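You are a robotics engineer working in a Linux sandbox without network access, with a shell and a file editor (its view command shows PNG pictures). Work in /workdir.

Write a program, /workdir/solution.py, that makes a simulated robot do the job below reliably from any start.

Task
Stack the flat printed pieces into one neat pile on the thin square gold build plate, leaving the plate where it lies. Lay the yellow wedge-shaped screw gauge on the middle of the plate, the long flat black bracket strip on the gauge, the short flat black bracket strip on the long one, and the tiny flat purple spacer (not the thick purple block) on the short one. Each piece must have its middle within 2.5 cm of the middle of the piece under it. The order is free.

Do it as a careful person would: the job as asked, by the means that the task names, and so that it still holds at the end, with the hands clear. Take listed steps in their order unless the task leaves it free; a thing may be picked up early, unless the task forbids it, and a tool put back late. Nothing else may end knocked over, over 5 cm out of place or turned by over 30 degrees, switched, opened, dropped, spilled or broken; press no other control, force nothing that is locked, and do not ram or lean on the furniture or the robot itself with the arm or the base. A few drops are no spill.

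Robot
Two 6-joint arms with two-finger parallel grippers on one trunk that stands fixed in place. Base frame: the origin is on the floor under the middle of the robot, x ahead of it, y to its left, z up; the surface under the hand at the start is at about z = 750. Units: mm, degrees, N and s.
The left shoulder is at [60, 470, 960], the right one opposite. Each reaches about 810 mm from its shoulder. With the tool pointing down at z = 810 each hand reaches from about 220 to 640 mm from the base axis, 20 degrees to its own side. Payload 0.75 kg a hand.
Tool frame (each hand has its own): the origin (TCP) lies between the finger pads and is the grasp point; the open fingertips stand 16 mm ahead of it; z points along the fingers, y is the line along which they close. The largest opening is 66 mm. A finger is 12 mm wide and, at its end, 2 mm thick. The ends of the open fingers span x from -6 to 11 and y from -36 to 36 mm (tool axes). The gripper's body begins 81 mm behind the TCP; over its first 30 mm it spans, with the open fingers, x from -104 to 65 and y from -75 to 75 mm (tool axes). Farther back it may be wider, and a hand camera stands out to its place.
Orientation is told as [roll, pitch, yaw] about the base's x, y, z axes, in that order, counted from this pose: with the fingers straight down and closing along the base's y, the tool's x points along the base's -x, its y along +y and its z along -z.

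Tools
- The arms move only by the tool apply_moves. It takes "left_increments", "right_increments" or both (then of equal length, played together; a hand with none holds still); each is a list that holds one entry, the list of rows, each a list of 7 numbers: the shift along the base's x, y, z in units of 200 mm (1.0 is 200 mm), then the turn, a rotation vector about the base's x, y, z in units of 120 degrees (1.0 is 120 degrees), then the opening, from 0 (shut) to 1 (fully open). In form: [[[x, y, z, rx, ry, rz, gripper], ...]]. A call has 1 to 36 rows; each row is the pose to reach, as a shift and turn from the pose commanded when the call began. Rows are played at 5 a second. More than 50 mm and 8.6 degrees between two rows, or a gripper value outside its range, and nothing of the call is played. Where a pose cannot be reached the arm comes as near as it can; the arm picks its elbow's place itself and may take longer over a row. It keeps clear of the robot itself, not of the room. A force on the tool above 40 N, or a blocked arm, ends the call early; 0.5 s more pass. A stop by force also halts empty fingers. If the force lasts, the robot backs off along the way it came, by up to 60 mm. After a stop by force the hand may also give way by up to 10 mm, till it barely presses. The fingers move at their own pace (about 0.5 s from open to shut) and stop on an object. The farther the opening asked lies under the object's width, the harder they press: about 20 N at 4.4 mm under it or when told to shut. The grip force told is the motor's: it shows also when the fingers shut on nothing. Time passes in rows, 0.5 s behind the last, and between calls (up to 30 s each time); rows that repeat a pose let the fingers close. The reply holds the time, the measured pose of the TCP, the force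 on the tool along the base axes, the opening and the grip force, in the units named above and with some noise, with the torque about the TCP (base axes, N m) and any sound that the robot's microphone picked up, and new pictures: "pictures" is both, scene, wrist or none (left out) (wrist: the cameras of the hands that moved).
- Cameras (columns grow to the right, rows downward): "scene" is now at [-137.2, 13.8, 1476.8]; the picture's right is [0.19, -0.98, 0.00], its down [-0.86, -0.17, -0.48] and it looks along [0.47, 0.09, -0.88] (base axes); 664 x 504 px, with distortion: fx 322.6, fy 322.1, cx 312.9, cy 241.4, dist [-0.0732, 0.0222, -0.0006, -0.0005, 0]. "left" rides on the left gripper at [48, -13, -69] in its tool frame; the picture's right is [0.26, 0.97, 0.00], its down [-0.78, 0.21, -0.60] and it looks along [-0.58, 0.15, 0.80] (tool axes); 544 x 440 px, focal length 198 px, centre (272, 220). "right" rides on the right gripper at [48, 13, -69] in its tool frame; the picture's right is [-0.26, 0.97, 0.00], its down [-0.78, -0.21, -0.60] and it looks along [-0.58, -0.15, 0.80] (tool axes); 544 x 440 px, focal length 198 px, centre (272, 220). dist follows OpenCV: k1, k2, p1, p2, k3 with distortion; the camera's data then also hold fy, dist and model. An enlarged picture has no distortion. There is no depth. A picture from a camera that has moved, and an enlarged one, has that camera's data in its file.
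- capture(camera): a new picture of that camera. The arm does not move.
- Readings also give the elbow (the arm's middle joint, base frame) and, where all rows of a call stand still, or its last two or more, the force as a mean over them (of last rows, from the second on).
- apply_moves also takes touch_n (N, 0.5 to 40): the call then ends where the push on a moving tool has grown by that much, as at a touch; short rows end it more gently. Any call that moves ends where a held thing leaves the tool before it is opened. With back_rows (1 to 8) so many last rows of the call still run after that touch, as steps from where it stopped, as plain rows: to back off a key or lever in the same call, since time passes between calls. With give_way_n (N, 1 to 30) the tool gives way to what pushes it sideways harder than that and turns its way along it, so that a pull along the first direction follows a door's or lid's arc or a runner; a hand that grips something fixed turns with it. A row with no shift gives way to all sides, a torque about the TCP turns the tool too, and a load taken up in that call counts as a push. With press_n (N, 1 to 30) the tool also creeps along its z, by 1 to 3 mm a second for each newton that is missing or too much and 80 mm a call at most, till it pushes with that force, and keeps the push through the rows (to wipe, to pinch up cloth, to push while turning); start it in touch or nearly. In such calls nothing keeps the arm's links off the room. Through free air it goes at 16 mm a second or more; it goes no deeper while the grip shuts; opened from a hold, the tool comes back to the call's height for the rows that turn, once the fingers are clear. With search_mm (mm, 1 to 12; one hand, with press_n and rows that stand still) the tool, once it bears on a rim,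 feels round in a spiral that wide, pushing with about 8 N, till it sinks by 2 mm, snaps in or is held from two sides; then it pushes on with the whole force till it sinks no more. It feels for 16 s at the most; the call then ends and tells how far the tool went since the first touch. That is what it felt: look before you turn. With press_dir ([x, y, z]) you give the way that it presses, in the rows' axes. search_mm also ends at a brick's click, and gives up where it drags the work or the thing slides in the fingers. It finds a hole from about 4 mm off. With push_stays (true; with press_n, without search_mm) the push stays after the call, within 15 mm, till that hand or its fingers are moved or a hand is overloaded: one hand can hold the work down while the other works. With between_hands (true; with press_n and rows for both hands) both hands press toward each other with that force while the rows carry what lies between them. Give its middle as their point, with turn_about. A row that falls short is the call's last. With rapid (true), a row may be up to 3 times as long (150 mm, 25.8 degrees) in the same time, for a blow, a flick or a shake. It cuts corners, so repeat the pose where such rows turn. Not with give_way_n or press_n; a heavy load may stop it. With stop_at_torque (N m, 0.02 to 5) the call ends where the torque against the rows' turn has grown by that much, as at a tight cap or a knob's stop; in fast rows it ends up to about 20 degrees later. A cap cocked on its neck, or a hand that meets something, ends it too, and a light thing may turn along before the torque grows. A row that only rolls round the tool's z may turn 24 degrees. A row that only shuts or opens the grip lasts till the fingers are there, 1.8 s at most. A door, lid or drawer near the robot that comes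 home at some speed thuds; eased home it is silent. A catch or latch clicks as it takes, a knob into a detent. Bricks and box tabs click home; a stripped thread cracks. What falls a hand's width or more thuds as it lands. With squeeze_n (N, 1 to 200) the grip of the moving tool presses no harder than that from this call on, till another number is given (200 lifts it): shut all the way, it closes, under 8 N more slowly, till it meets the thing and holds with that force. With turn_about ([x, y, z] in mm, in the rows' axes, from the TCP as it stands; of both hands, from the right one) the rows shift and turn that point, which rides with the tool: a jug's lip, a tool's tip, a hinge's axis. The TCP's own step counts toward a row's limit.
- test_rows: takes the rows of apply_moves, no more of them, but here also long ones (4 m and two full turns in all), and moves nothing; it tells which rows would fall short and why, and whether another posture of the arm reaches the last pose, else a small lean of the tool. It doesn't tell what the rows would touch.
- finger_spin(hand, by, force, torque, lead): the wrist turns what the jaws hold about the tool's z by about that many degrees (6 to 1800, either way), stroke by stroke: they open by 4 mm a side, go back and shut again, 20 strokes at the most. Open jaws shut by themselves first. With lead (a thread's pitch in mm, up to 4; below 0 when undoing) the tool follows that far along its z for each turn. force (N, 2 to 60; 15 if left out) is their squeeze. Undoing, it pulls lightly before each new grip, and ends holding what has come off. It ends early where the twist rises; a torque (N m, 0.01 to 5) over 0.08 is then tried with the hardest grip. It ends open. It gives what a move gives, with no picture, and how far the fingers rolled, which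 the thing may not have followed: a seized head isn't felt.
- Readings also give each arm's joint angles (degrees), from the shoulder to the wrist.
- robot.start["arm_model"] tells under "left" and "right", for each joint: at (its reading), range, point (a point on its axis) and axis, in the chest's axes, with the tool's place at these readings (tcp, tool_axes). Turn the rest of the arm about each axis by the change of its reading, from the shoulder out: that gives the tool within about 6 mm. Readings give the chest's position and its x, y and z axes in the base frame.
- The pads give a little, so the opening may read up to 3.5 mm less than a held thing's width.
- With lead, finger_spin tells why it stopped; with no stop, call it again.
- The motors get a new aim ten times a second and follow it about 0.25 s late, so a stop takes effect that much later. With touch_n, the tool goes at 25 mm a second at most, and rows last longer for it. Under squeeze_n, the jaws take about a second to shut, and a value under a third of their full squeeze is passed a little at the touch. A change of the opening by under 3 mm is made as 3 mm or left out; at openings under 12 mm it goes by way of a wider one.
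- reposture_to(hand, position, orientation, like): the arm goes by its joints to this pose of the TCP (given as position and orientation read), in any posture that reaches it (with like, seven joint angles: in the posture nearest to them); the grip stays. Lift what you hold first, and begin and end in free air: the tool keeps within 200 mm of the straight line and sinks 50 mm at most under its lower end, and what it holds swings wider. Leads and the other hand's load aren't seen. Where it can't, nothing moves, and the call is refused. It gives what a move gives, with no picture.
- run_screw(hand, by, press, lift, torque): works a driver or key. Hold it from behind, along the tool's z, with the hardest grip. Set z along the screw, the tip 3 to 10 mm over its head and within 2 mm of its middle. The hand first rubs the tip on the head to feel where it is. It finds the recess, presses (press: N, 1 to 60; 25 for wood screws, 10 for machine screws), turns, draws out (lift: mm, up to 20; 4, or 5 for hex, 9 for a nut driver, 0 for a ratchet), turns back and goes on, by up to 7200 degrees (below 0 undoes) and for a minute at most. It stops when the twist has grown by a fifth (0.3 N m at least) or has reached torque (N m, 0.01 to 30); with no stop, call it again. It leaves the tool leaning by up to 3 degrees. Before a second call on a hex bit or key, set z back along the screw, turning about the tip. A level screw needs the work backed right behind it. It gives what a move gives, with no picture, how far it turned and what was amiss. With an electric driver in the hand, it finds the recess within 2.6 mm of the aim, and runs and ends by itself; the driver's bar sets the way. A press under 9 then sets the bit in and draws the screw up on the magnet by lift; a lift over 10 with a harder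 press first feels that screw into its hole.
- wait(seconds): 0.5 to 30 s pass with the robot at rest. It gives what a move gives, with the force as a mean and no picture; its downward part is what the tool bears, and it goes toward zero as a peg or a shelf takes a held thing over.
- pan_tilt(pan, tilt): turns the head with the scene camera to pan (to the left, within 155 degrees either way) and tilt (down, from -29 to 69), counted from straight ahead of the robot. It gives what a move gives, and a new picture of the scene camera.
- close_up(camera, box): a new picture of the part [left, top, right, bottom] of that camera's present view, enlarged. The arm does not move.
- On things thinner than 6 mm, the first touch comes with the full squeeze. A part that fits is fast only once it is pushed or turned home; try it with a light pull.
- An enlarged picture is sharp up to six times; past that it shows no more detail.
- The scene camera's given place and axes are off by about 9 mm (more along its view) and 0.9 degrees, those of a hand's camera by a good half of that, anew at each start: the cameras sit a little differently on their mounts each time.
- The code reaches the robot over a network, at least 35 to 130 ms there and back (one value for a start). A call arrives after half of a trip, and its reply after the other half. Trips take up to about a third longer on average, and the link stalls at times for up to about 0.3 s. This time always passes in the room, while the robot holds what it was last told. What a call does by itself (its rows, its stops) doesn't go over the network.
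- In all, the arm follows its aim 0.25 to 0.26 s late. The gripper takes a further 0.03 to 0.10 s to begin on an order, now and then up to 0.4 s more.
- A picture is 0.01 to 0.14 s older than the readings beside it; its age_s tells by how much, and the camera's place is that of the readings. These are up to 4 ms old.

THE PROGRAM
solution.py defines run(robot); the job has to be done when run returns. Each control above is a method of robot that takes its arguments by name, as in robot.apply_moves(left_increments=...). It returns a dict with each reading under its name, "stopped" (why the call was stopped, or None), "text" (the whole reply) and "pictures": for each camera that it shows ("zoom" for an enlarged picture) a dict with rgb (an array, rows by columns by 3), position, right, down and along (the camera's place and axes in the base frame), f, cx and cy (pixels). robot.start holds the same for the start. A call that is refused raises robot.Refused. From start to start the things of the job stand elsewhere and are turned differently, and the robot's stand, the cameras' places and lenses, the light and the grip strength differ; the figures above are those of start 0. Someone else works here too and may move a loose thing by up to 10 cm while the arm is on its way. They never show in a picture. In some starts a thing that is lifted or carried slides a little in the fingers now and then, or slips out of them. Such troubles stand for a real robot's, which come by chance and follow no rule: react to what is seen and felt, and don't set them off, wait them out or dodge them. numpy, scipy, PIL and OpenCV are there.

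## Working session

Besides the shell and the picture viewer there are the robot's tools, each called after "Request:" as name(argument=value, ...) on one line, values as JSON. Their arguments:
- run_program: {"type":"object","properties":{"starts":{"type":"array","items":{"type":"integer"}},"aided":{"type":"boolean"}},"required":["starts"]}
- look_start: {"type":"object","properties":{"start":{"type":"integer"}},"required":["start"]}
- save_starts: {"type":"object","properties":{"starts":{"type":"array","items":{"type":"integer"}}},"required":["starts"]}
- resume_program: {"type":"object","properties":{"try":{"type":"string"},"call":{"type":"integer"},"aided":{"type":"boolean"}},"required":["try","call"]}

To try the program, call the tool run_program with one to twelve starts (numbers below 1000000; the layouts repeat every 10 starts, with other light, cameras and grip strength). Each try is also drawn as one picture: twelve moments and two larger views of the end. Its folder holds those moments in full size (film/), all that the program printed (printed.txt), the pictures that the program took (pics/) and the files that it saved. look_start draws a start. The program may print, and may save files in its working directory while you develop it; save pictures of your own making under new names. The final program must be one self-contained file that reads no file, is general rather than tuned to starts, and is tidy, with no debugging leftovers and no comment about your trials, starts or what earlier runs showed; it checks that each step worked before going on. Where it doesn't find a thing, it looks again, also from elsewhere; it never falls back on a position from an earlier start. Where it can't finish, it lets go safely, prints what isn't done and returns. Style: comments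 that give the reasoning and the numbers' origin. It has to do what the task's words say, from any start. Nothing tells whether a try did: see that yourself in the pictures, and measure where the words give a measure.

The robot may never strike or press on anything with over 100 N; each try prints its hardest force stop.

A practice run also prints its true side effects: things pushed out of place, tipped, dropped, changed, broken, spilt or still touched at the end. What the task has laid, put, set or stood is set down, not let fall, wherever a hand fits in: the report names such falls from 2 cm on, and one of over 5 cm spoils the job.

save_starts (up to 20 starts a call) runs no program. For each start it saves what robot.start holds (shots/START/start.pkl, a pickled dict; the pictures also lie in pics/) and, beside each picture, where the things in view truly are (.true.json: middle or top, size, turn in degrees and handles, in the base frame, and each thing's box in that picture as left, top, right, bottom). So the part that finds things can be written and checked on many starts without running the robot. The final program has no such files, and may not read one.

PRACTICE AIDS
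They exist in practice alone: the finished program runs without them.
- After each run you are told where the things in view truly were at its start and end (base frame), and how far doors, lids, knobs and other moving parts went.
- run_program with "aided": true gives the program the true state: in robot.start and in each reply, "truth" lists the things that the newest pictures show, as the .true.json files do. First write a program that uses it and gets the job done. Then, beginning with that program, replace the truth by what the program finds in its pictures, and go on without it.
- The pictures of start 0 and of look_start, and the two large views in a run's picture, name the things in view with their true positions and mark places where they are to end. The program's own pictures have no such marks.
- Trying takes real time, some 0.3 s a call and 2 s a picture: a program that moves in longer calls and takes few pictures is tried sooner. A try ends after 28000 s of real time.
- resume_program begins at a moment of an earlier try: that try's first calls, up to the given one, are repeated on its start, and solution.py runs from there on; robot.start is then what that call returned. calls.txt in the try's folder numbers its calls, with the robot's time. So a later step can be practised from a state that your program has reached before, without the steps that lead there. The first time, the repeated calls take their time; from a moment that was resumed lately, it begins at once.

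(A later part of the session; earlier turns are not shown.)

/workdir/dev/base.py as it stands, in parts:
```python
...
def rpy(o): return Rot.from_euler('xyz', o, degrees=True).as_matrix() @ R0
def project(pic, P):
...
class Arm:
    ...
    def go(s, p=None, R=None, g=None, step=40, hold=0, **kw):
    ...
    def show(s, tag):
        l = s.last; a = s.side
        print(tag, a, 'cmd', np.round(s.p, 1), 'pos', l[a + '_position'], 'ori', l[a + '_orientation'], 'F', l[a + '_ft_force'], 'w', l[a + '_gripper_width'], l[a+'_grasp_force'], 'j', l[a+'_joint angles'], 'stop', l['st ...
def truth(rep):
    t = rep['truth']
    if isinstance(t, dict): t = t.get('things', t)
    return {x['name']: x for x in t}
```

Request:
run_program(starts=[0], aided=true)

```text
start 0: the program ran to its end; ended at 55 s after 46 calls; force stops 0; side effects: none; picture: runs/002_start0/film.png
truly, at the start (base frame, mm): screw gauge middle [270.0, 208.0, 751.0], turned -90.0 degrees; gold build plate middle [323.0, -11.0, 751.0], turned 148.0 degrees; long flat bracket middle [283.0, -177.0, 751.0], turned 0.0 degrees; short flat bracket middle [390.0, 284.0, 751.0], turned 0.0 degrees; purple spacer middle [260.0, -290.0, 753.0], turned -50.0 degrees; sanding block middle [520.0, 170.0, 765.0], turned -86.0 degrees; kitchen scale tare button middle [511.0, -208.0, 769.0], slid to -0.0 (shut 0.0, open 2.0); brass brush middle [547.0, 320.0, 756.0], turned -5.0 degrees; sponge middle [520.0, 20.0, 766.0]; kitchen scale middle [595.0, -150.0, 759.0], turned -88.0 degrees; pliers middle [487.0, -372.0, 758.0], turned -86.0 degrees; short hex key middle [663.0, 218.0, 751.0], turned -102.0 degrees; press handle middle [621.0, -370.0, 954.0], slid to -0.0 (shut 0.0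, open 58.0); lab beaker middle [670.0, 90.0, 797.0], turned -90.0 degrees; iron's lead middle [669.0, -326.0, 972.0]; long hex key middle [709.0, 264.0, 751.0], turned -65.0 degrees
truly, at the end (base frame, mm): screw gauge middle [270.0, 208.0, 751.0], turned -90.0 degrees; gold build plate middle [323.0, -10.0, 751.0], turned 148.0 degrees; long flat bracket middle [283.0, -177.0, 751.0], turned 0.0 degrees; short flat bracket middle [390.0, 284.0, 751.0], turned 0.0 degrees; purple spacer middle [260.0, -290.0, 753.0], turned -50.0 degrees; sanding block middle [520.0, 170.0, 765.0], turned -86.0 degrees; kitchen scale tare button middle [511.0, -208.0, 769.0], slid to -0.0 (shut 0.0, open 2.0); brass brush middle [547.0, 320.0, 756.0], turned -5.0 degrees; filament end middle [609.0, 244.0, 752.0], turned -96.0 degrees; sponge middle [520.0, 20.0, 766.0]; kitchen scale middle [595.0, -150.0, 759.0], turned -88.0 degrees; pliers middle [487.0, -372.0, 758.0], turned -86.0 degrees; short hex key middle [663.0, 218.0, 751.0], turned -102.0 degrees; press handle middle [621.0, -370.0, 954.0], slid to -0.0 (shut 0.0, open 58.0); lab beaker middle [670.0, 90.0, 797.0], turned -90.0 degrees; iron's lead middle [669.0, -326.0, 972.0]
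truly, parts that move: kitchen scale tare button slides from 0 (shut) to 2 (open) mm: -0 at the start, -0 to -0 on the way, -0 at the end; press handle slides from 0 (shut) to 58 (open) mm: -0 at the start, -0 to -0 on the way, -0 at the end
[0.6, -0.6, 0.0] F [1.1, 2.5, 4.3] w 33.0 0.1 j [60.2, 43.9, 0.0, 69.6, -0.2, 65.7, 60.3] stop None t 41.2
plate right cmd [323. -11. 790.] pos [322.7, -11.9, 795.9] ori [0.7, -0.6, 0.0] F [2.9, 2.6, 4.8] w 0.0 15.8 j [60.2, 45.5, 0.0, 70.6, -0.2, 63.0, 60.3] stop None t 42.6
clock: 42.6
left_position: [408.5, 244.7, 1019.8]
left_orientation: [0.4, 0.8, 0.2]
left_ft_force: [6.2, -4.7, -0.4]
left_mean force: [7.06, -4.98, -0.73]
left_wrist_torque: [-0.03, -0.18, 0.01]
left_gripper_width: 0.0
left_grasp_force: 15.5
left_joint angles: [32.9, 11.6, 0.0, 82.6, 0.1, 86.6, 33.0]
left_elbow: [160.1, 406.0, 1242.1]
right_position: [322.7, -11.9, 795.9]
right_orientation: [0.7, -0.6, 0.0]
right_ft_force: [2.9, 2.6, 4.8]
right_mean force: [1.71, 2.62, 4.47]
right_wrist_torque: [-0.26, 0.24, 0.0]
right_gripper_width: 0.0
right_grasp_force: 15.8
right_joint angles: [60.2, 45.5, 0.0, 70.6, -0.2, 63.0, 60.3]
right_elbow: [187.0, -248.0, 1127.9]
right joints allow a turn about the tool's z of: [110.0, -230.0]
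chest position: [0.0, -0.1, 960.0]
chest axes: [[1.0, 0.0, 0.0], [0.0, 1.0, 0.0], [0.0, 0.0, 1.0]]
head pan, tilt: [11.1, 61.4]
down right cmd [323. -11. 786.] pos [322.5, -12.6, 791.8] ori [0.6, -0.6, 0.0] F [-0.6, -2.0, 5.2] w 0.0 16.3 j [60.2, 45.9, 0.0, 70.8, -0.2, 62.6, 60.3] stop None t 43.8
down right cmd [323. -11. 782.] pos [322.6, -11.9, 788.1] ori [0.7, -0.7, 0.0] F [1.8, 2.6, 4.7] w 0.0 15.9 j [60.2, 46.2, 0.0, 70.9, -0.2, 61.9, 60.3] stop None t 45.0
down right cmd [323. -11. 778.] pos [322.5, -12.5, 783.3] ori [0.7, -0.6, 0.0] F [2.1, 2.5, 4.4] w 0.0 15.7 j [60.2, 46.6, 0.0, 71.1, -0.2, 61.4, 60.3] stop None t 46.2
down right cmd [323. -11. 774.] pos [321.9, -13.1, 778.4] ori [0.5, -0.5, 0.0] F [-1.4, -3.1, 4.7] w 0.0 16.2 j [60.2, 47.2, 0.0, 71.2, -0.2, 61.1, 60.3] stop None t 47.4
down right cmd [323. -11. 770.] pos [322.5, -12.6, 775.3] ori [0.7, -0.7, 0.0] F [1.5, 2.7, 4.5] w 0.0 15.7 j [60.2, 47.4, 0.0, 71.3, -0.2, 60.3, 60.3] stop None t 48.5
down right cmd [323. -11. 766.] pos [321.9, -13.0, 770.9] ori [0.7, -0.6, 0.0] F [1.4, 2.0, 4.8] w 0.0 15.6 j [60.2, 47.8, 0.0, 71.6, -0.2, 59.8, 60.3] stop None t 49.7
down right cmd [323. -11. 762.] pos [321.7, -13.5, 767.5] ori [0.5, -0.5, 0.0] F [-6.2, -11.0, 6.9] w 0.0 15.6 j [60.2, 48.2, 0.0, 71.6, -0.2, 59.6, 60.3] stop None t 50.9
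down right cmd [323. -11. 758.] pos [321.8, -12.9, 767.1] ori [0.6, -0.6, 0.0] F [-8.1, -13.6, 12.4] w 0.0 16.0 j [60.2, 48.2, 0.0, 71.5, -0.2, 59.5, 60.3] stop None t 52.1
```

```bash
cd /workdir && cut -c1-330 runs/002_start0/printed.txt | head -62; ls runs/002_start0 runs/002_start0/pics; head -20 runs/002_start0/calls.txt | cut -c1-200
```

```text
<class 'list'> [{'name': 'screw gauge', 'centre': [270.0, 208.0, 751.0], 'size': [91.0, 52.0, 3.0], 'yaw': -90.0, 'tilt': 0, 'foot_top_z': [750.0, 753.0]}, {'name': 'gold build plate', 'centre': [323.0, -11.0, 751.0], 'size': [182.0, 200.0, 1.0], 'yaw': 148.0, 'tilt': 0, 'foot_top_z': [750.0, 751.0]}, {'name': 'lo
{'position': array([-137.2,   13.8, 1476.8]), 'right': array([ 0.1931, -0.9812,  0.    ]), 'down': array([-0.8612, -0.1695, -0.4791]), 'along': array([ 0.4701,  0.0925, -0.8778]), 'f': 1919.1, 'cx': 589.5, 'cy': 338.7, 'age_s': 0.104, 'rgb': (504, 664, 3)}
{'position': array([-137.2,   13.8, 1476.8]), 'right': array([ 0.1932, -0.9812,  0.    ]), 'down': array([-0.8612, -0.1696, -0.4791]), 'along': array([ 0.4701,  0.0925, -0.8778]), 'f': 1894.2, 'cx': -289.1, 'cy': 212.0, 'age_s': 0.094, 'rgb': (504, 664, 3)}
{'position': array([-137.2,   13.8, 1476.8]), 'right': array([ 0.1932, -0.9812,  0.    ]), 'down': array([-0.8612, -0.1695, -0.4791]), 'along': array([ 0.4701,  0.0925, -0.8778]), 'f': 1904.8, 'cx': 678.3, 'cy': 577.9, 'age_s': 0.107, 'rgb': (504, 664, 3)}
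{'position': array([-137.2,   13.8, 1476.8]), 'right': array([ 0.1931, -0.9812,  0.    ]), 'down': array([-0.8612, -0.1695, -0.4791]), 'along': array([ 0.4701,  0.0925, -0.8778]), 'f': 1849.6, 'cx': -543.1, 'cy': 123.5, 'age_s': 0.077, 'rgb': (504, 664, 3)}
5.73 times; it has an f, cx and cy of its own
screw gauge left cmd [270. 208. 870.] pos [270.5, 210.8, 876.6] ori [-0.3, -0.7, -0.1] F [3.8, -3.0, 5.7] w 33.0 0.1 j [51.1, 5.7, 0.0, 120.3, -0.4, 53.4, 51.1] stop None t 2.5
screw gauge left cmd [270. 208. 795.] pos [271.0, 208.3, 802.1] ori [-0.5, -0.9, -0.1] F [2.5, -2.6, 6.1] w 33.0 0.0 j [51.3, 16.0, 0.0, 124.0, -0.5, 39.0, 51.6] stop None t 3.9
{'position': array([221.4, 196.8, 870.6]), 'right': array([-0.2525,  0.9675, -0.0137]), 'down': array([0.7668, 0.2088, 0.607 ]), 'along': array([ 0.5901,  0.1427, -0.7946]), 'f': 396.9, 'cx': 272.0, 'cy': 320.0, 'age_s': 0.081, 'rgb': (440, 544, 3)}
short flat bracket left cmd [390. 284. 870.] pos [385.7, 285.2, 872.8] ori [-0.2, -0.3, 0.1] F [-13.2, 6.1, -1.2] w 33.0 0.0 j [29.6, 12.8, 0.0, 111.1, 0.1, 55.8, 29.6] stop None t 6.8
short flat bracket left cmd [390. 284. 795.] pos [389.5, 283.0, 801.1] ori [-0.5, -0.8, 0.1] F [2.9, -1.4, 5.3] w 33.0 0.1 j [29.6, 21.8, 0.0, 114.1, 0.1, 43.2, 29.5] stop None t 8.1
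{'position': array([340. , 271.3, 869.7]), 'right': array([-0.2564,  0.9665, -0.0124]), 'down': array([0.7674, 0.2113, 0.6054]), 'along': array([ 0.5877,  0.1457, -0.7958]), 'f': 396.9, 'cx': 272.0, 'cy': 320.0, 'age_s': 0.077, 'rgb': (440, 544, 3)}
plate left cmd [323. -11. 900.] pos [321.5, -6.9, 899.6] ori [0.4, -0.4, 0.0] F [-10.7, 21.4, -2.0] w 66.0 0.1 j [61.4, 42.7, 0.0, 55.1, -0.5, 82.4, 61.5] stop None t 12.1
plate left cmd [323. -11. 810.] pos [321.1, -10.2, 815.9] ori [-0.2, -0.7, 0.1] F [3.3, -4.7, 4.6] w 33.0 0.1 j [61.7, 47.9, 0.0, 61.9, -0.6, 69.8, 61.9] stop None t 13.9
plate left cmd [323. -11. 790.] pos [320.9, -10.0, 794.5] ori [-0.2, -0.6, 0.1] F [2.0, -5.6, 5.7] w 0.0 15.7 j [61.7, 49.7, 0.0, 62.7, -0.5, 67.2, 61.9] stop None t 15.3
clock: 15.3
left_position: [320.9, -10.0, 794.5]
left_orientation: [-0.2, -0.6, 0.1]
left_ft_force: [2.0, -5.6, 5.7]
left_mean force: [2.78, -5.97, 5.04]
left_wrist_torque: [0.34, 0.08, 0.03]
left_gripper_width: 0.0
left_grasp_force: 15.7
left_joint angles: [61.7, 49.7, 0.0, 62.7, -0.5, 67.2, 61.9]
left_elbow: [187.0, 235.0, 1109.1]
right_position: [328.1, -132.0, 1005.2]
right_orientation: [-0.5, 0.4, 0.1]
right_ft_force: [1.5, 2.9, 0.1]
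right_mean force: [1.83, 1.68, 0.67]
right_wrist_torque: [-0.15, 0.02, 0.01]
right_gripper_width: 66.0
right_grasp_force: 0.1
right_joint angles: [51.5, 15.0, 0.0, 80.6, 0.1, 85.1, 51.4]
right_elbow: [144.0, -364.1, 1234.0]
left joints allow a turn about the tool's z of: [230.0, -110.0]
chest position: [0.0, -0.1, 960.0]
chest axes: [[1.0, 0.0, 0.0], [0.0, 1.0, 0.0], [0.0, 0.0, 1.0]]
head pan, tilt: [11.1, 61.4]
down left cmd [323. -11. 786.] pos [320.5, -9.5, 790.6] ori [-0.1, -0.6, 0.1] F [1.8, -5.2, 5.5] w 0.0 15.9 j [61.6, 50.0, 0.0, 62.9, -0.5, 66.7, 61.9] stop None t 16.5
down left cmd [323. -11. 782.] pos [320.8, -9.4, 786.4] ori [-0.2, -0.6, 0.1] F [2.0, -4.3, 4.7] w 0.0 15.5 j [61.6, 50.3, 0.0, 63.1, -0.5, 66.1, 61.8] stop None t 17.7
down left cmd [323. -11. 778.] pos [320.4, -8.8, 781.6] ori [0.1, -0.5, 0.1] F [-3.0, 2.3, 4.1] w 0.0 15.3 j [61.6, 50.9, 0.0, 63.1, -0.5, 65.8, 61.8] stop None t 18.9
down left cmd [323. -11. 774.] pos [320.5, -8.6, 777.6] ori [0.1, -0.5, 0.1] F [-1.8, 3.6, 4.8] w 0.0 15.3 j [61.6, 51.3, 0.0, 63.2, -0.5, 65.5, 61.8] stop None t 20.1
down left cmd [323. -11. 770.] pos [320.6, -8.8, 773.6] ori [0.1, -0.5, 0.1] F [-1.7, 1.9, 4.2] w 0.0 15.5 j [61.6, 51.7, 0.0, 63.2, -0.5, 65.0, 61.8] stop None t 21.2
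down left cmd [323. -11. 766.] pos [320.6, -8.9, 770.1] ori [0.0, -0.5, 0.1] F [0.3, -0.1, 5.5] w 0.0 15.6 j [61.6, 52.0, 0.0, 63.2, -0.5, 64.5, 61.8] stop None t 22.4
down left cmd [323. -11. 762.] pos [320.7, -9.0, 767.2] ori [0.0, -0.5, 0.1] F [-4.3, 7.3, 8.6] w 0.0 15.4 j [61.6, 52.3, 0.0, 63.2, -0.5, 64.3, 61.8] stop None t 23.6
down left cmd [323. -11. 758.] pos [321.5, -9.6, 767.2] ori [-0.2, -0.6, 0.1] F [-2.1, 3.3, 12.6] w 0.0 15.5 j [61.6, 52.3, 0.0, 63.2, -0.5, 64.0, 61.8] stop None t 24.8
long flat bracket right cmd [ 283. -177.  870.] pos [282.3, -181.6, 867.5] ori [-0.7, 0.6, 0.3] F [8.8, 10.3, -1.7] w 33.0 0.0 j [52.4, 12.3, 0.0, 112.9, 0.1, 55.7, 52.0] stop None t 30.1
long flat bracket right cmd [ 283. -177.  795.] pos [283.2, -178.6, 802.6] ori [0.7, -0.5, 0.3] F [2.9, 1.9, 5.4] w 33.0 0.0 j [52.5, 20.1, 0.0, 116.7, 0.1, 42.3, 52.1] stop None t 31.5
{'position': array([ 234.4, -167.4,  870.8]), 'right': array([0.252 , 0.9677, 0.0124]), 'down': array([ 0.7716, -0.2086,  0.6011]), 'along': array([ 0.5842, -0.1419, -0.7992]), 'f': 396.9, 'cx': 272.0, 'cy': 320.0, 'age_s': 0.108, 'rgb': (440, 544, 3)}
purple spacer right cmd [ 260. -290.  870.] pos [256.5, -288.9, 872.3] ori [-0.1, 0.4, 0.0] F [7.5, 9.5, -2.5] w 33.0 0.1 j [42.5, -4.2, 0.0, 133.8, 0.3, 50.8, 42.2] stop None t 34.2
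purple spacer right cmd [ 260. -290.  795.] pos [258.9, -287.3, 805.0] ori [0.8, -0.6, -0.1] F [1.0, 0.9, 5.7] w 33.0 0.0 j [42.4, 6.9, 0.0, 138.2, 0.4, 33.9, 42.0] stop None t 35.6
{'position': array([ 209.8, -275.6,  873.3]), 'right': array([0.2576, 0.9661, 0.0157]), 'down': array([ 0.7687, -0.2148,  0.6025]), 'along': array([ 0.5854, -0.1431, -0.7979]), 'f': 396.9, 'cx': 272.0, 'cy': 320.0, 'age_s': 0.082, 'rgb': (440, 544, 3)}
plate right cmd [323. -11. 900.] pos [322.3, -13.3, 901.2] ori [0.3, 0.0, -0.1] F [-9.8, -17.9, -2.4] w 66.0 0.1 j [60.1, 38.0, 0.0, 63.2, 0.2, 78.5, 60.1] stop None t 39.4
plate right cmd [323. -11. 810.] pos [323.2, -11.5, 815.7] ori [0.6, -0.6, 0.0] F [1.1, 2.5, 4.3] w 33.0 0.1 j [60.2, 43.9, 0.0, 69.6, -0.2, 65.7, 60.3] stop None t 41.2
plate right cmd [323. -11. 790.] pos [322.7, -11.9, 795.9] ori [0.7, -0.6, 0.0] F [2.9, 2.6, 4.8] w 0.0 15.8 j [60.2, 45.5, 0.0, 70.6, -0.2, 63.0, 60.3] stop None t 42.6
clock: 42.6
left_position: [408.5, 244.7, 1019.8]
left_orientation: [0.4, 0.8, 0.2]
left_ft_force: [6.2, -4.7, -0.4]
left_mean force: [7.06, -4.98, -0.73]
left_wrist_torque: [-0.03, -0.18, 0.01]
left_gripper_width: 0.0
runs/002_start0:
calls.txt
film
film.png
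pics
printed.txt
solution.py

runs/002_start0/pics:
000_left.json
000_left.png
000_right.json
000_right.png
000_scene.json
000_scene.png
001_zoom.json
001_zoom.png
002_zoom.json
002_zoom.png
003_zoom.json
003_zoom.png
004_zoom.json
004_zoom.png
005_left.json
005_left.png
006_left.json
006_left.png
006_scene.json
006_scene.png
007_zoom.json
007_zoom.png
009_left.json
009_left.png
010_left.json
010_left.png
010_scene.json
010_scene.png
011_zoom.json
011_zoom.png
013_left.json
013_left.png
013_scene.json
013_scene.png
014_left.json
014_left.png
014_scene.json
014_scene.png
015_left.json
015_left.png
015_scene.json
015_scene.png
028_right.json
028_right.png
029_right.json
029_right.png
029_scene.json
029_scene.png
030_zoom.json
030_zoom.png
032_right.json
032_right.png
033_right.json
033_right.png
033_scene.json
033_scene.png
034_zoom.json
034_zoom.png
036_right.json
036_right.png
036_scene.json
036_scene.png
037_right.json
037_right.png
037_scene.json
037_scene.png
038_right.json
038_right.png
038_scene.json
038_scene.png
1 0.1 s close_up
2 0.2 s close_up
3 0.2 s close_up
4 0.3 s close_up
5 2.5 s apply_moves
6 3.9 s apply_moves
7 4.0 s close_up
8 5.0 s apply_moves
9 6.8 s apply_moves
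10 8.1 s apply_moves
11 8.2 s close_up
12 9.2 s apply_moves
13 12.1 s apply_moves
14 13.9 s apply_moves
15 15.3 s apply_moves
16 16.5 s apply_moves
17 17.7 s apply_moves
18 18.9 s apply_moves
19 20.1 s apply_moves
20 21.2 s apply_moves
```

View /workdir/runs/002_start0/film.png

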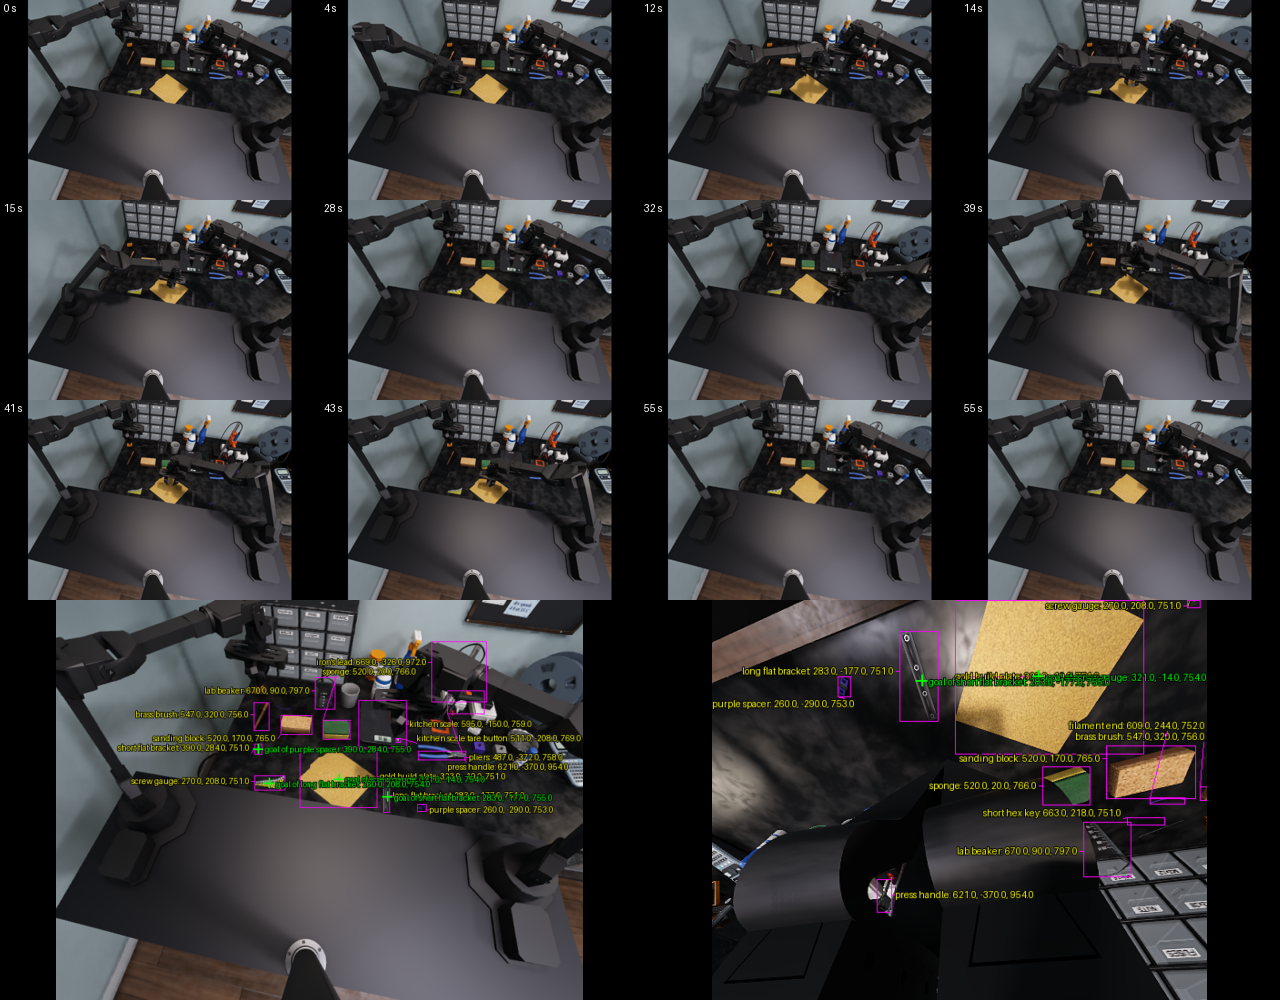

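```bash
cd /workdir && cat > dev/mont.py <<'EOF'
import sys, cv2, numpy as np
def mont(files, out, cols=3, w=544, h=440, gamma=1.0):
    ims=[]
    for f in files:
        im=cv2.imread(f) if isinstance(f,str) else f
        s=min(w/im.shape[1],h/im.shape[0]); im=cv2.resize(im,None,fx=s,fy=s,interpolation=cv2.INTER_AREA)
        if gamma!=1: im=(255*(im/255.)**gamma).astype(np.uint8)
        c=np.zeros((h,w,3),np.uint8); c[:min(h,im.shape[0]),:min(w,im.shape[1])]=im[:h,:w]
        if isinstance(f,str): cv2.putText(c,'/'.join(f.split('/')[-3::2]),(3,14),0,0.45,(0,255,0),1)
        ims.append(c)
    while len(ims)%cols: ims.append(np.zeros_like(ims[0]))
    cv2.imwrite(out,np.vstack([np.hstack(ims[i:i+cols]) for i in range(0,len(ims),cols)]))
if __name__=='__main__':
    out,cols,w,h,g=sys.argv[1:6]
    mont(sys.argv[6:],out,int(cols),int(w),int(h),float(g))
EOF
P=runs/002_start0/pics; python3 dev/mont.py dev/m.png 2 664 504 1 $P/00[1-4]_zoom.png
python3 dev/mont.py dev/m2.png 3 544 440 0.7 $P/005_left.png $P/006_left.png $P/007_zoom.png $P/009_left.png $P/010_left.png $P/011_zoom.png $P/013_left.png $P/014_left.png $P/015_left.png $P/028_right.png $P/030_zoom.png $P/034_zoom.png
```

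```text
(no output)
```

View /workdir/dev/m.png

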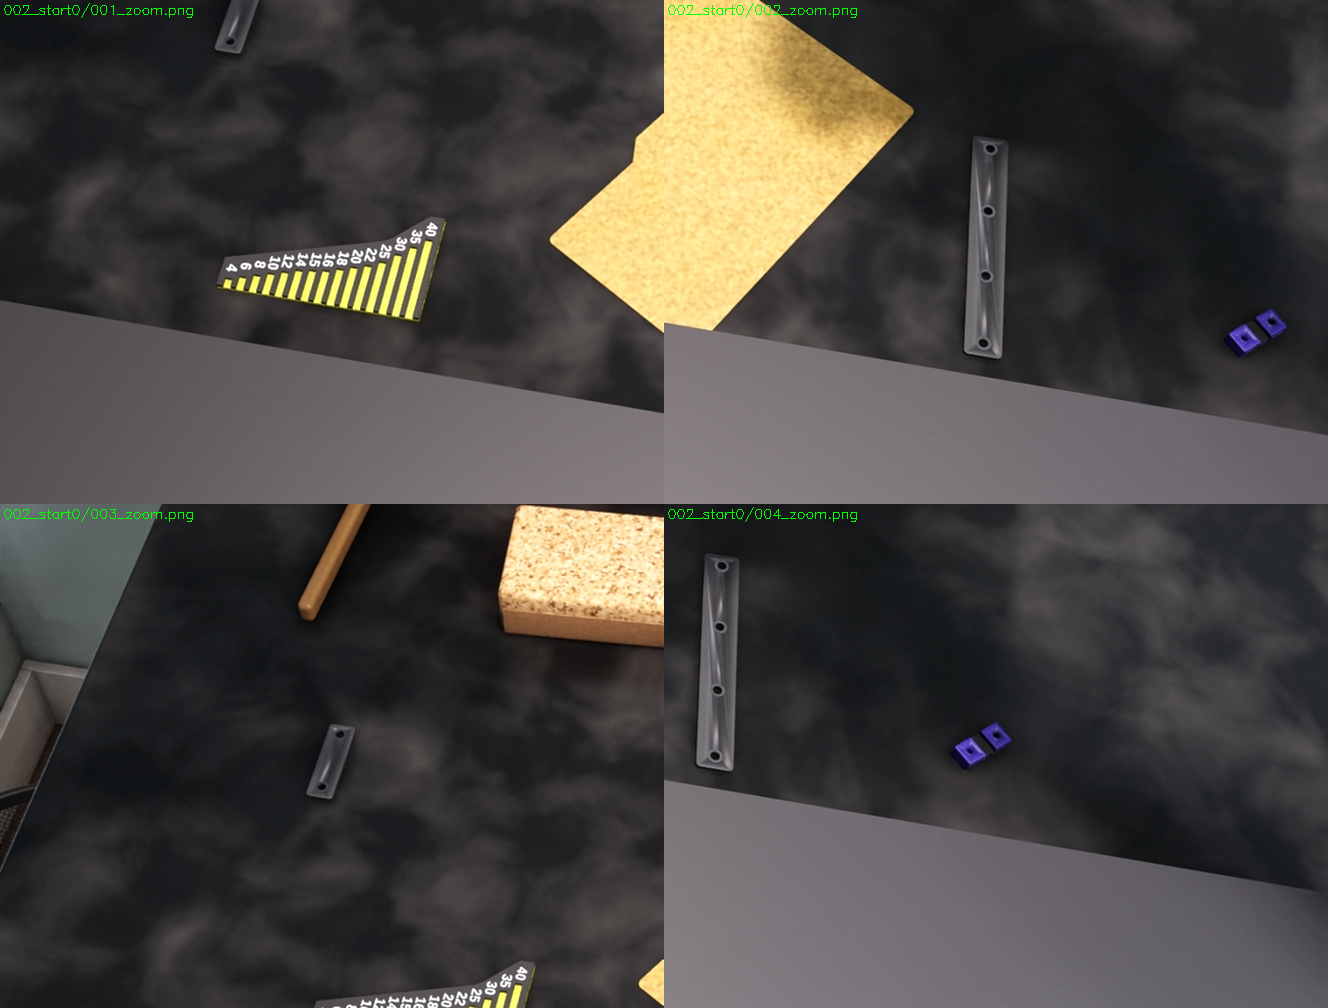

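View /workdir/dev/m2.png

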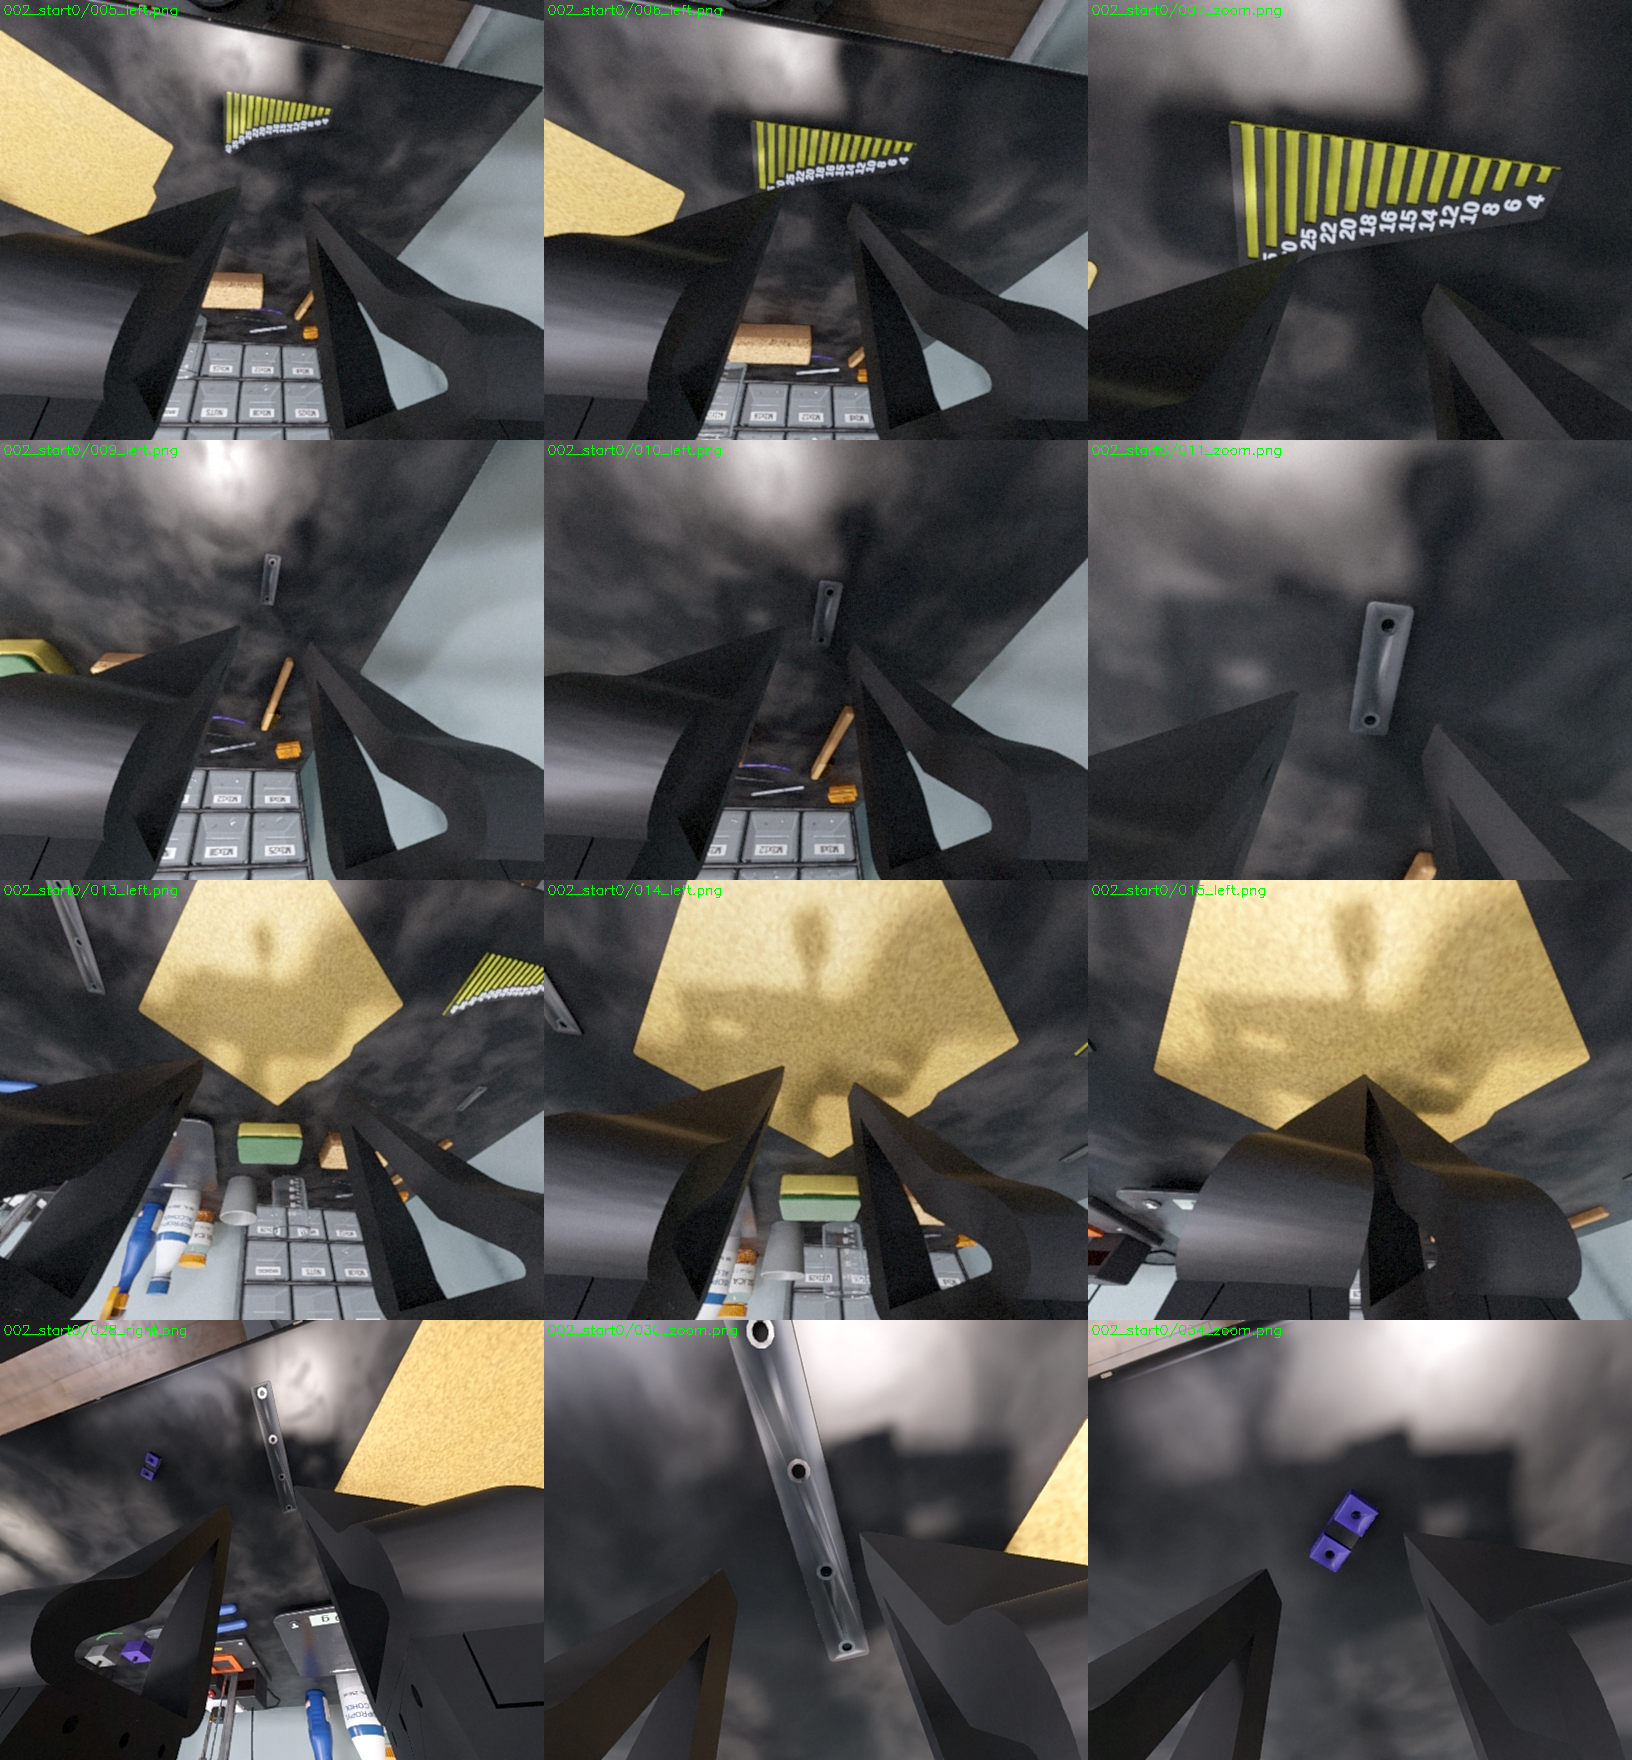

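```bash
cd /workdir && cat > dev/util.py <<'EOF'
import sys; sys.path.insert(0,'/workdir/dev'); sys.path.insert(0,'/workdir')
import numpy as np, cv2, json, pickle
from base import *
from mont import mont
def load(f):
    d=json.load(open(f[:-4]+'.json'))
    for k in ['position','right','down','along','dist']:
        if k in d: d[k]=np.array(d[k],float)
    d['rgb']=cv2.imread(f)[:,:,::-1].copy(); return d
def ortho(pic,cx,cy,z,half=(100,100),res=0.5):
    xs=cx+half[0]-np.arange(int(2*half[0]/res))*res; ys=cy+half[1]-np.arange(int(2*half[1]/res))*res
    X,Y=np.meshgrid(xs,ys,indexing='ij')
    uv=project(pic,np.stack([X.ravel(),Y.ravel(),np.full(X.size,z)],1)).astype(np.float32).reshape(*X.shape,2)
    return cv2.remap(pic['rgb'],uv[...,0],uv[...,1],cv2.INTER_CUBIC)
EOF
python3 - <<'EOF'
import sys; sys.path.insert(0,'dev')
from util import *
P='runs/002_start0/pics/'
ims=[]
for f in ['000_scene','013_left','014_left','015_left','036_right','037_right']:
    p=load(P+f+'.png'); o=ortho(p,323,-11,751,(170,170),0.75)[:,:,::-1].copy()
    a=np.radians(148); 
    c=np.array([[sx*91*np.cos(a)-sy*100*np.sin(a), sx*91*np.sin(a)+sy*100*np.cos(a)] for sx,sy in [(1,1),(1,-1),(-1,-1),(-1,1)]])
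    px=np.stack([(170-c[:,1])/0.75,(170-c[:,0])/0.75],1)
    cv2.polylines(o,[px.round().astype(np.int32)],True,(0,0,255),1); ims.append(o)
mont(ims,'dev/m.png',3,453,453)
EOF
```

```text
(no output)
```

View /workdir/dev/m.png

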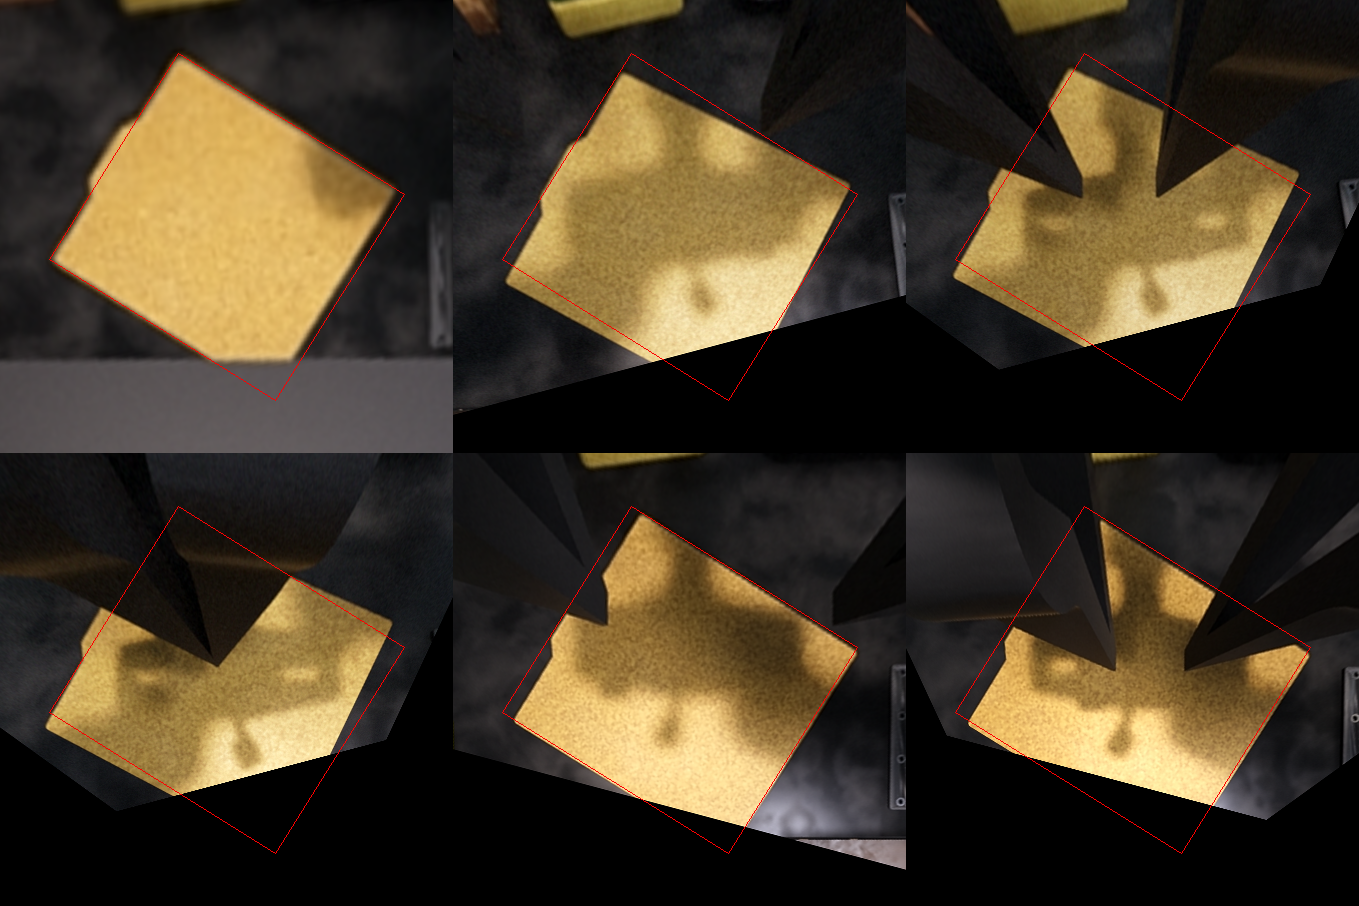

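```bash
cd /workdir && cat >> dev/base.py <<'EOF'
class Rec:
    def __init__(s, robot):
        s._r = robot; s.log = [('start', {}, robot.start)]; s.start = robot.start; s.Refused = robot.Refused
    def __getattr__(s, n):
        f = getattr(s._r, n)
        def call(**kw):
            r = f(**kw); s.log.append((n, kw, r)); return r
        return call
    def save(s):
        pickle.dump(s.log, open('log.pkl', 'wb'))
EOF
cat dev/base.py > solution.py; cat >> solution.py <<'EOF'
def run(robot):
    robot = Rec(robot)
    try: body(robot)
    finally: robot.save()
def body(robot):
    T = truth(robot.start)
    arms = {s: Arm(robot, s) for s in ['left', 'right']}
    park = {'left': [300, 400, 1000], 'right': [300, -400, 1000]}
    for s, a in arms.items():
        a.go(park[s], rpy([0,0,0]), hold=1); a.show('park')
    r = robot.pan_tilt(pan=0, tilt=56)
    pic = r['pictures']['scene']
    for x in [290, 480]:
        for y in [280, 0, -280]:
            u, v = project(pic, [x, y, 750])[0]
            robot.close_up(camera='scene', box=[int(u-66), int(v-50), int(u+66), int(v+50)])
    rng = np.random.default_rng(int(abs(robot.start['left_position'][0])*10))
    c = np.array(T['gold build plate']['centre'])
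    for s, a in arms.items():
        sg = 1 if s == 'left' else -1
        sh = np.array([60, 470*sg])
        def reach(p):
            d = np.array(p[:2]) - sh; n = np.linalg.norm(d)
            if n > 570: p = [*(sh + d/n*570), p[2]]
            return p
        a.go(reach([c[0], c[1], 930]), rpy([0,0,0]), hold=2, pictures='wrist'); a.show('cal')
        for g in [1.0, 0.6, 0.3, 0.0]:
            a.go(reach([c[0]-20, c[1], 820]), g=g, hold=4, pictures='wrist'); a.show('fing')
            robot.close_up(camera=s, box=[181, 130, 363, 277])
        a.go(reach([c[0], c[1], 900]), g=0.7)
        for k in range(14):
            p = reach([c[0] + rng.uniform(-40, 60), c[1] + sg*rng.uniform(-20, 200), rng.uniform(840, 940)])
            R = Rot.from_euler('z', rng.uniform(-70, 70) - sg*15, degrees=True).as_matrix() @ rpy([0, rng.choice([0, 0, -15]), 0])
            a.go(p, R, hold=2, pictures='wrist'); a.show('cal')
        for n in (['screw gauge','short flat bracket'] if s == 'left' else ['long flat bracket','purple spacer']):
            t = T[n]; yaw = (t['yaw'] + 90) % 180 - 90
            if n == 'screw gauge': yaw = -90
            a.go([*t['centre'][:2], 880], rpy([0,0,yaw]), g=0.6, hold=2, pictures='wrist'); a.show(n)
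            a.go([*t['centre'][:2], 800], hold=2, pictures='wrist'); a.show(n)
            robot.close_up(camera=s, box=[136, 30, 408, 250])
            a.go([*t['centre'][:2], 880])
        a.go(park[s], rpy([0,0,0]))
EOF
```

```text
(no output)
```

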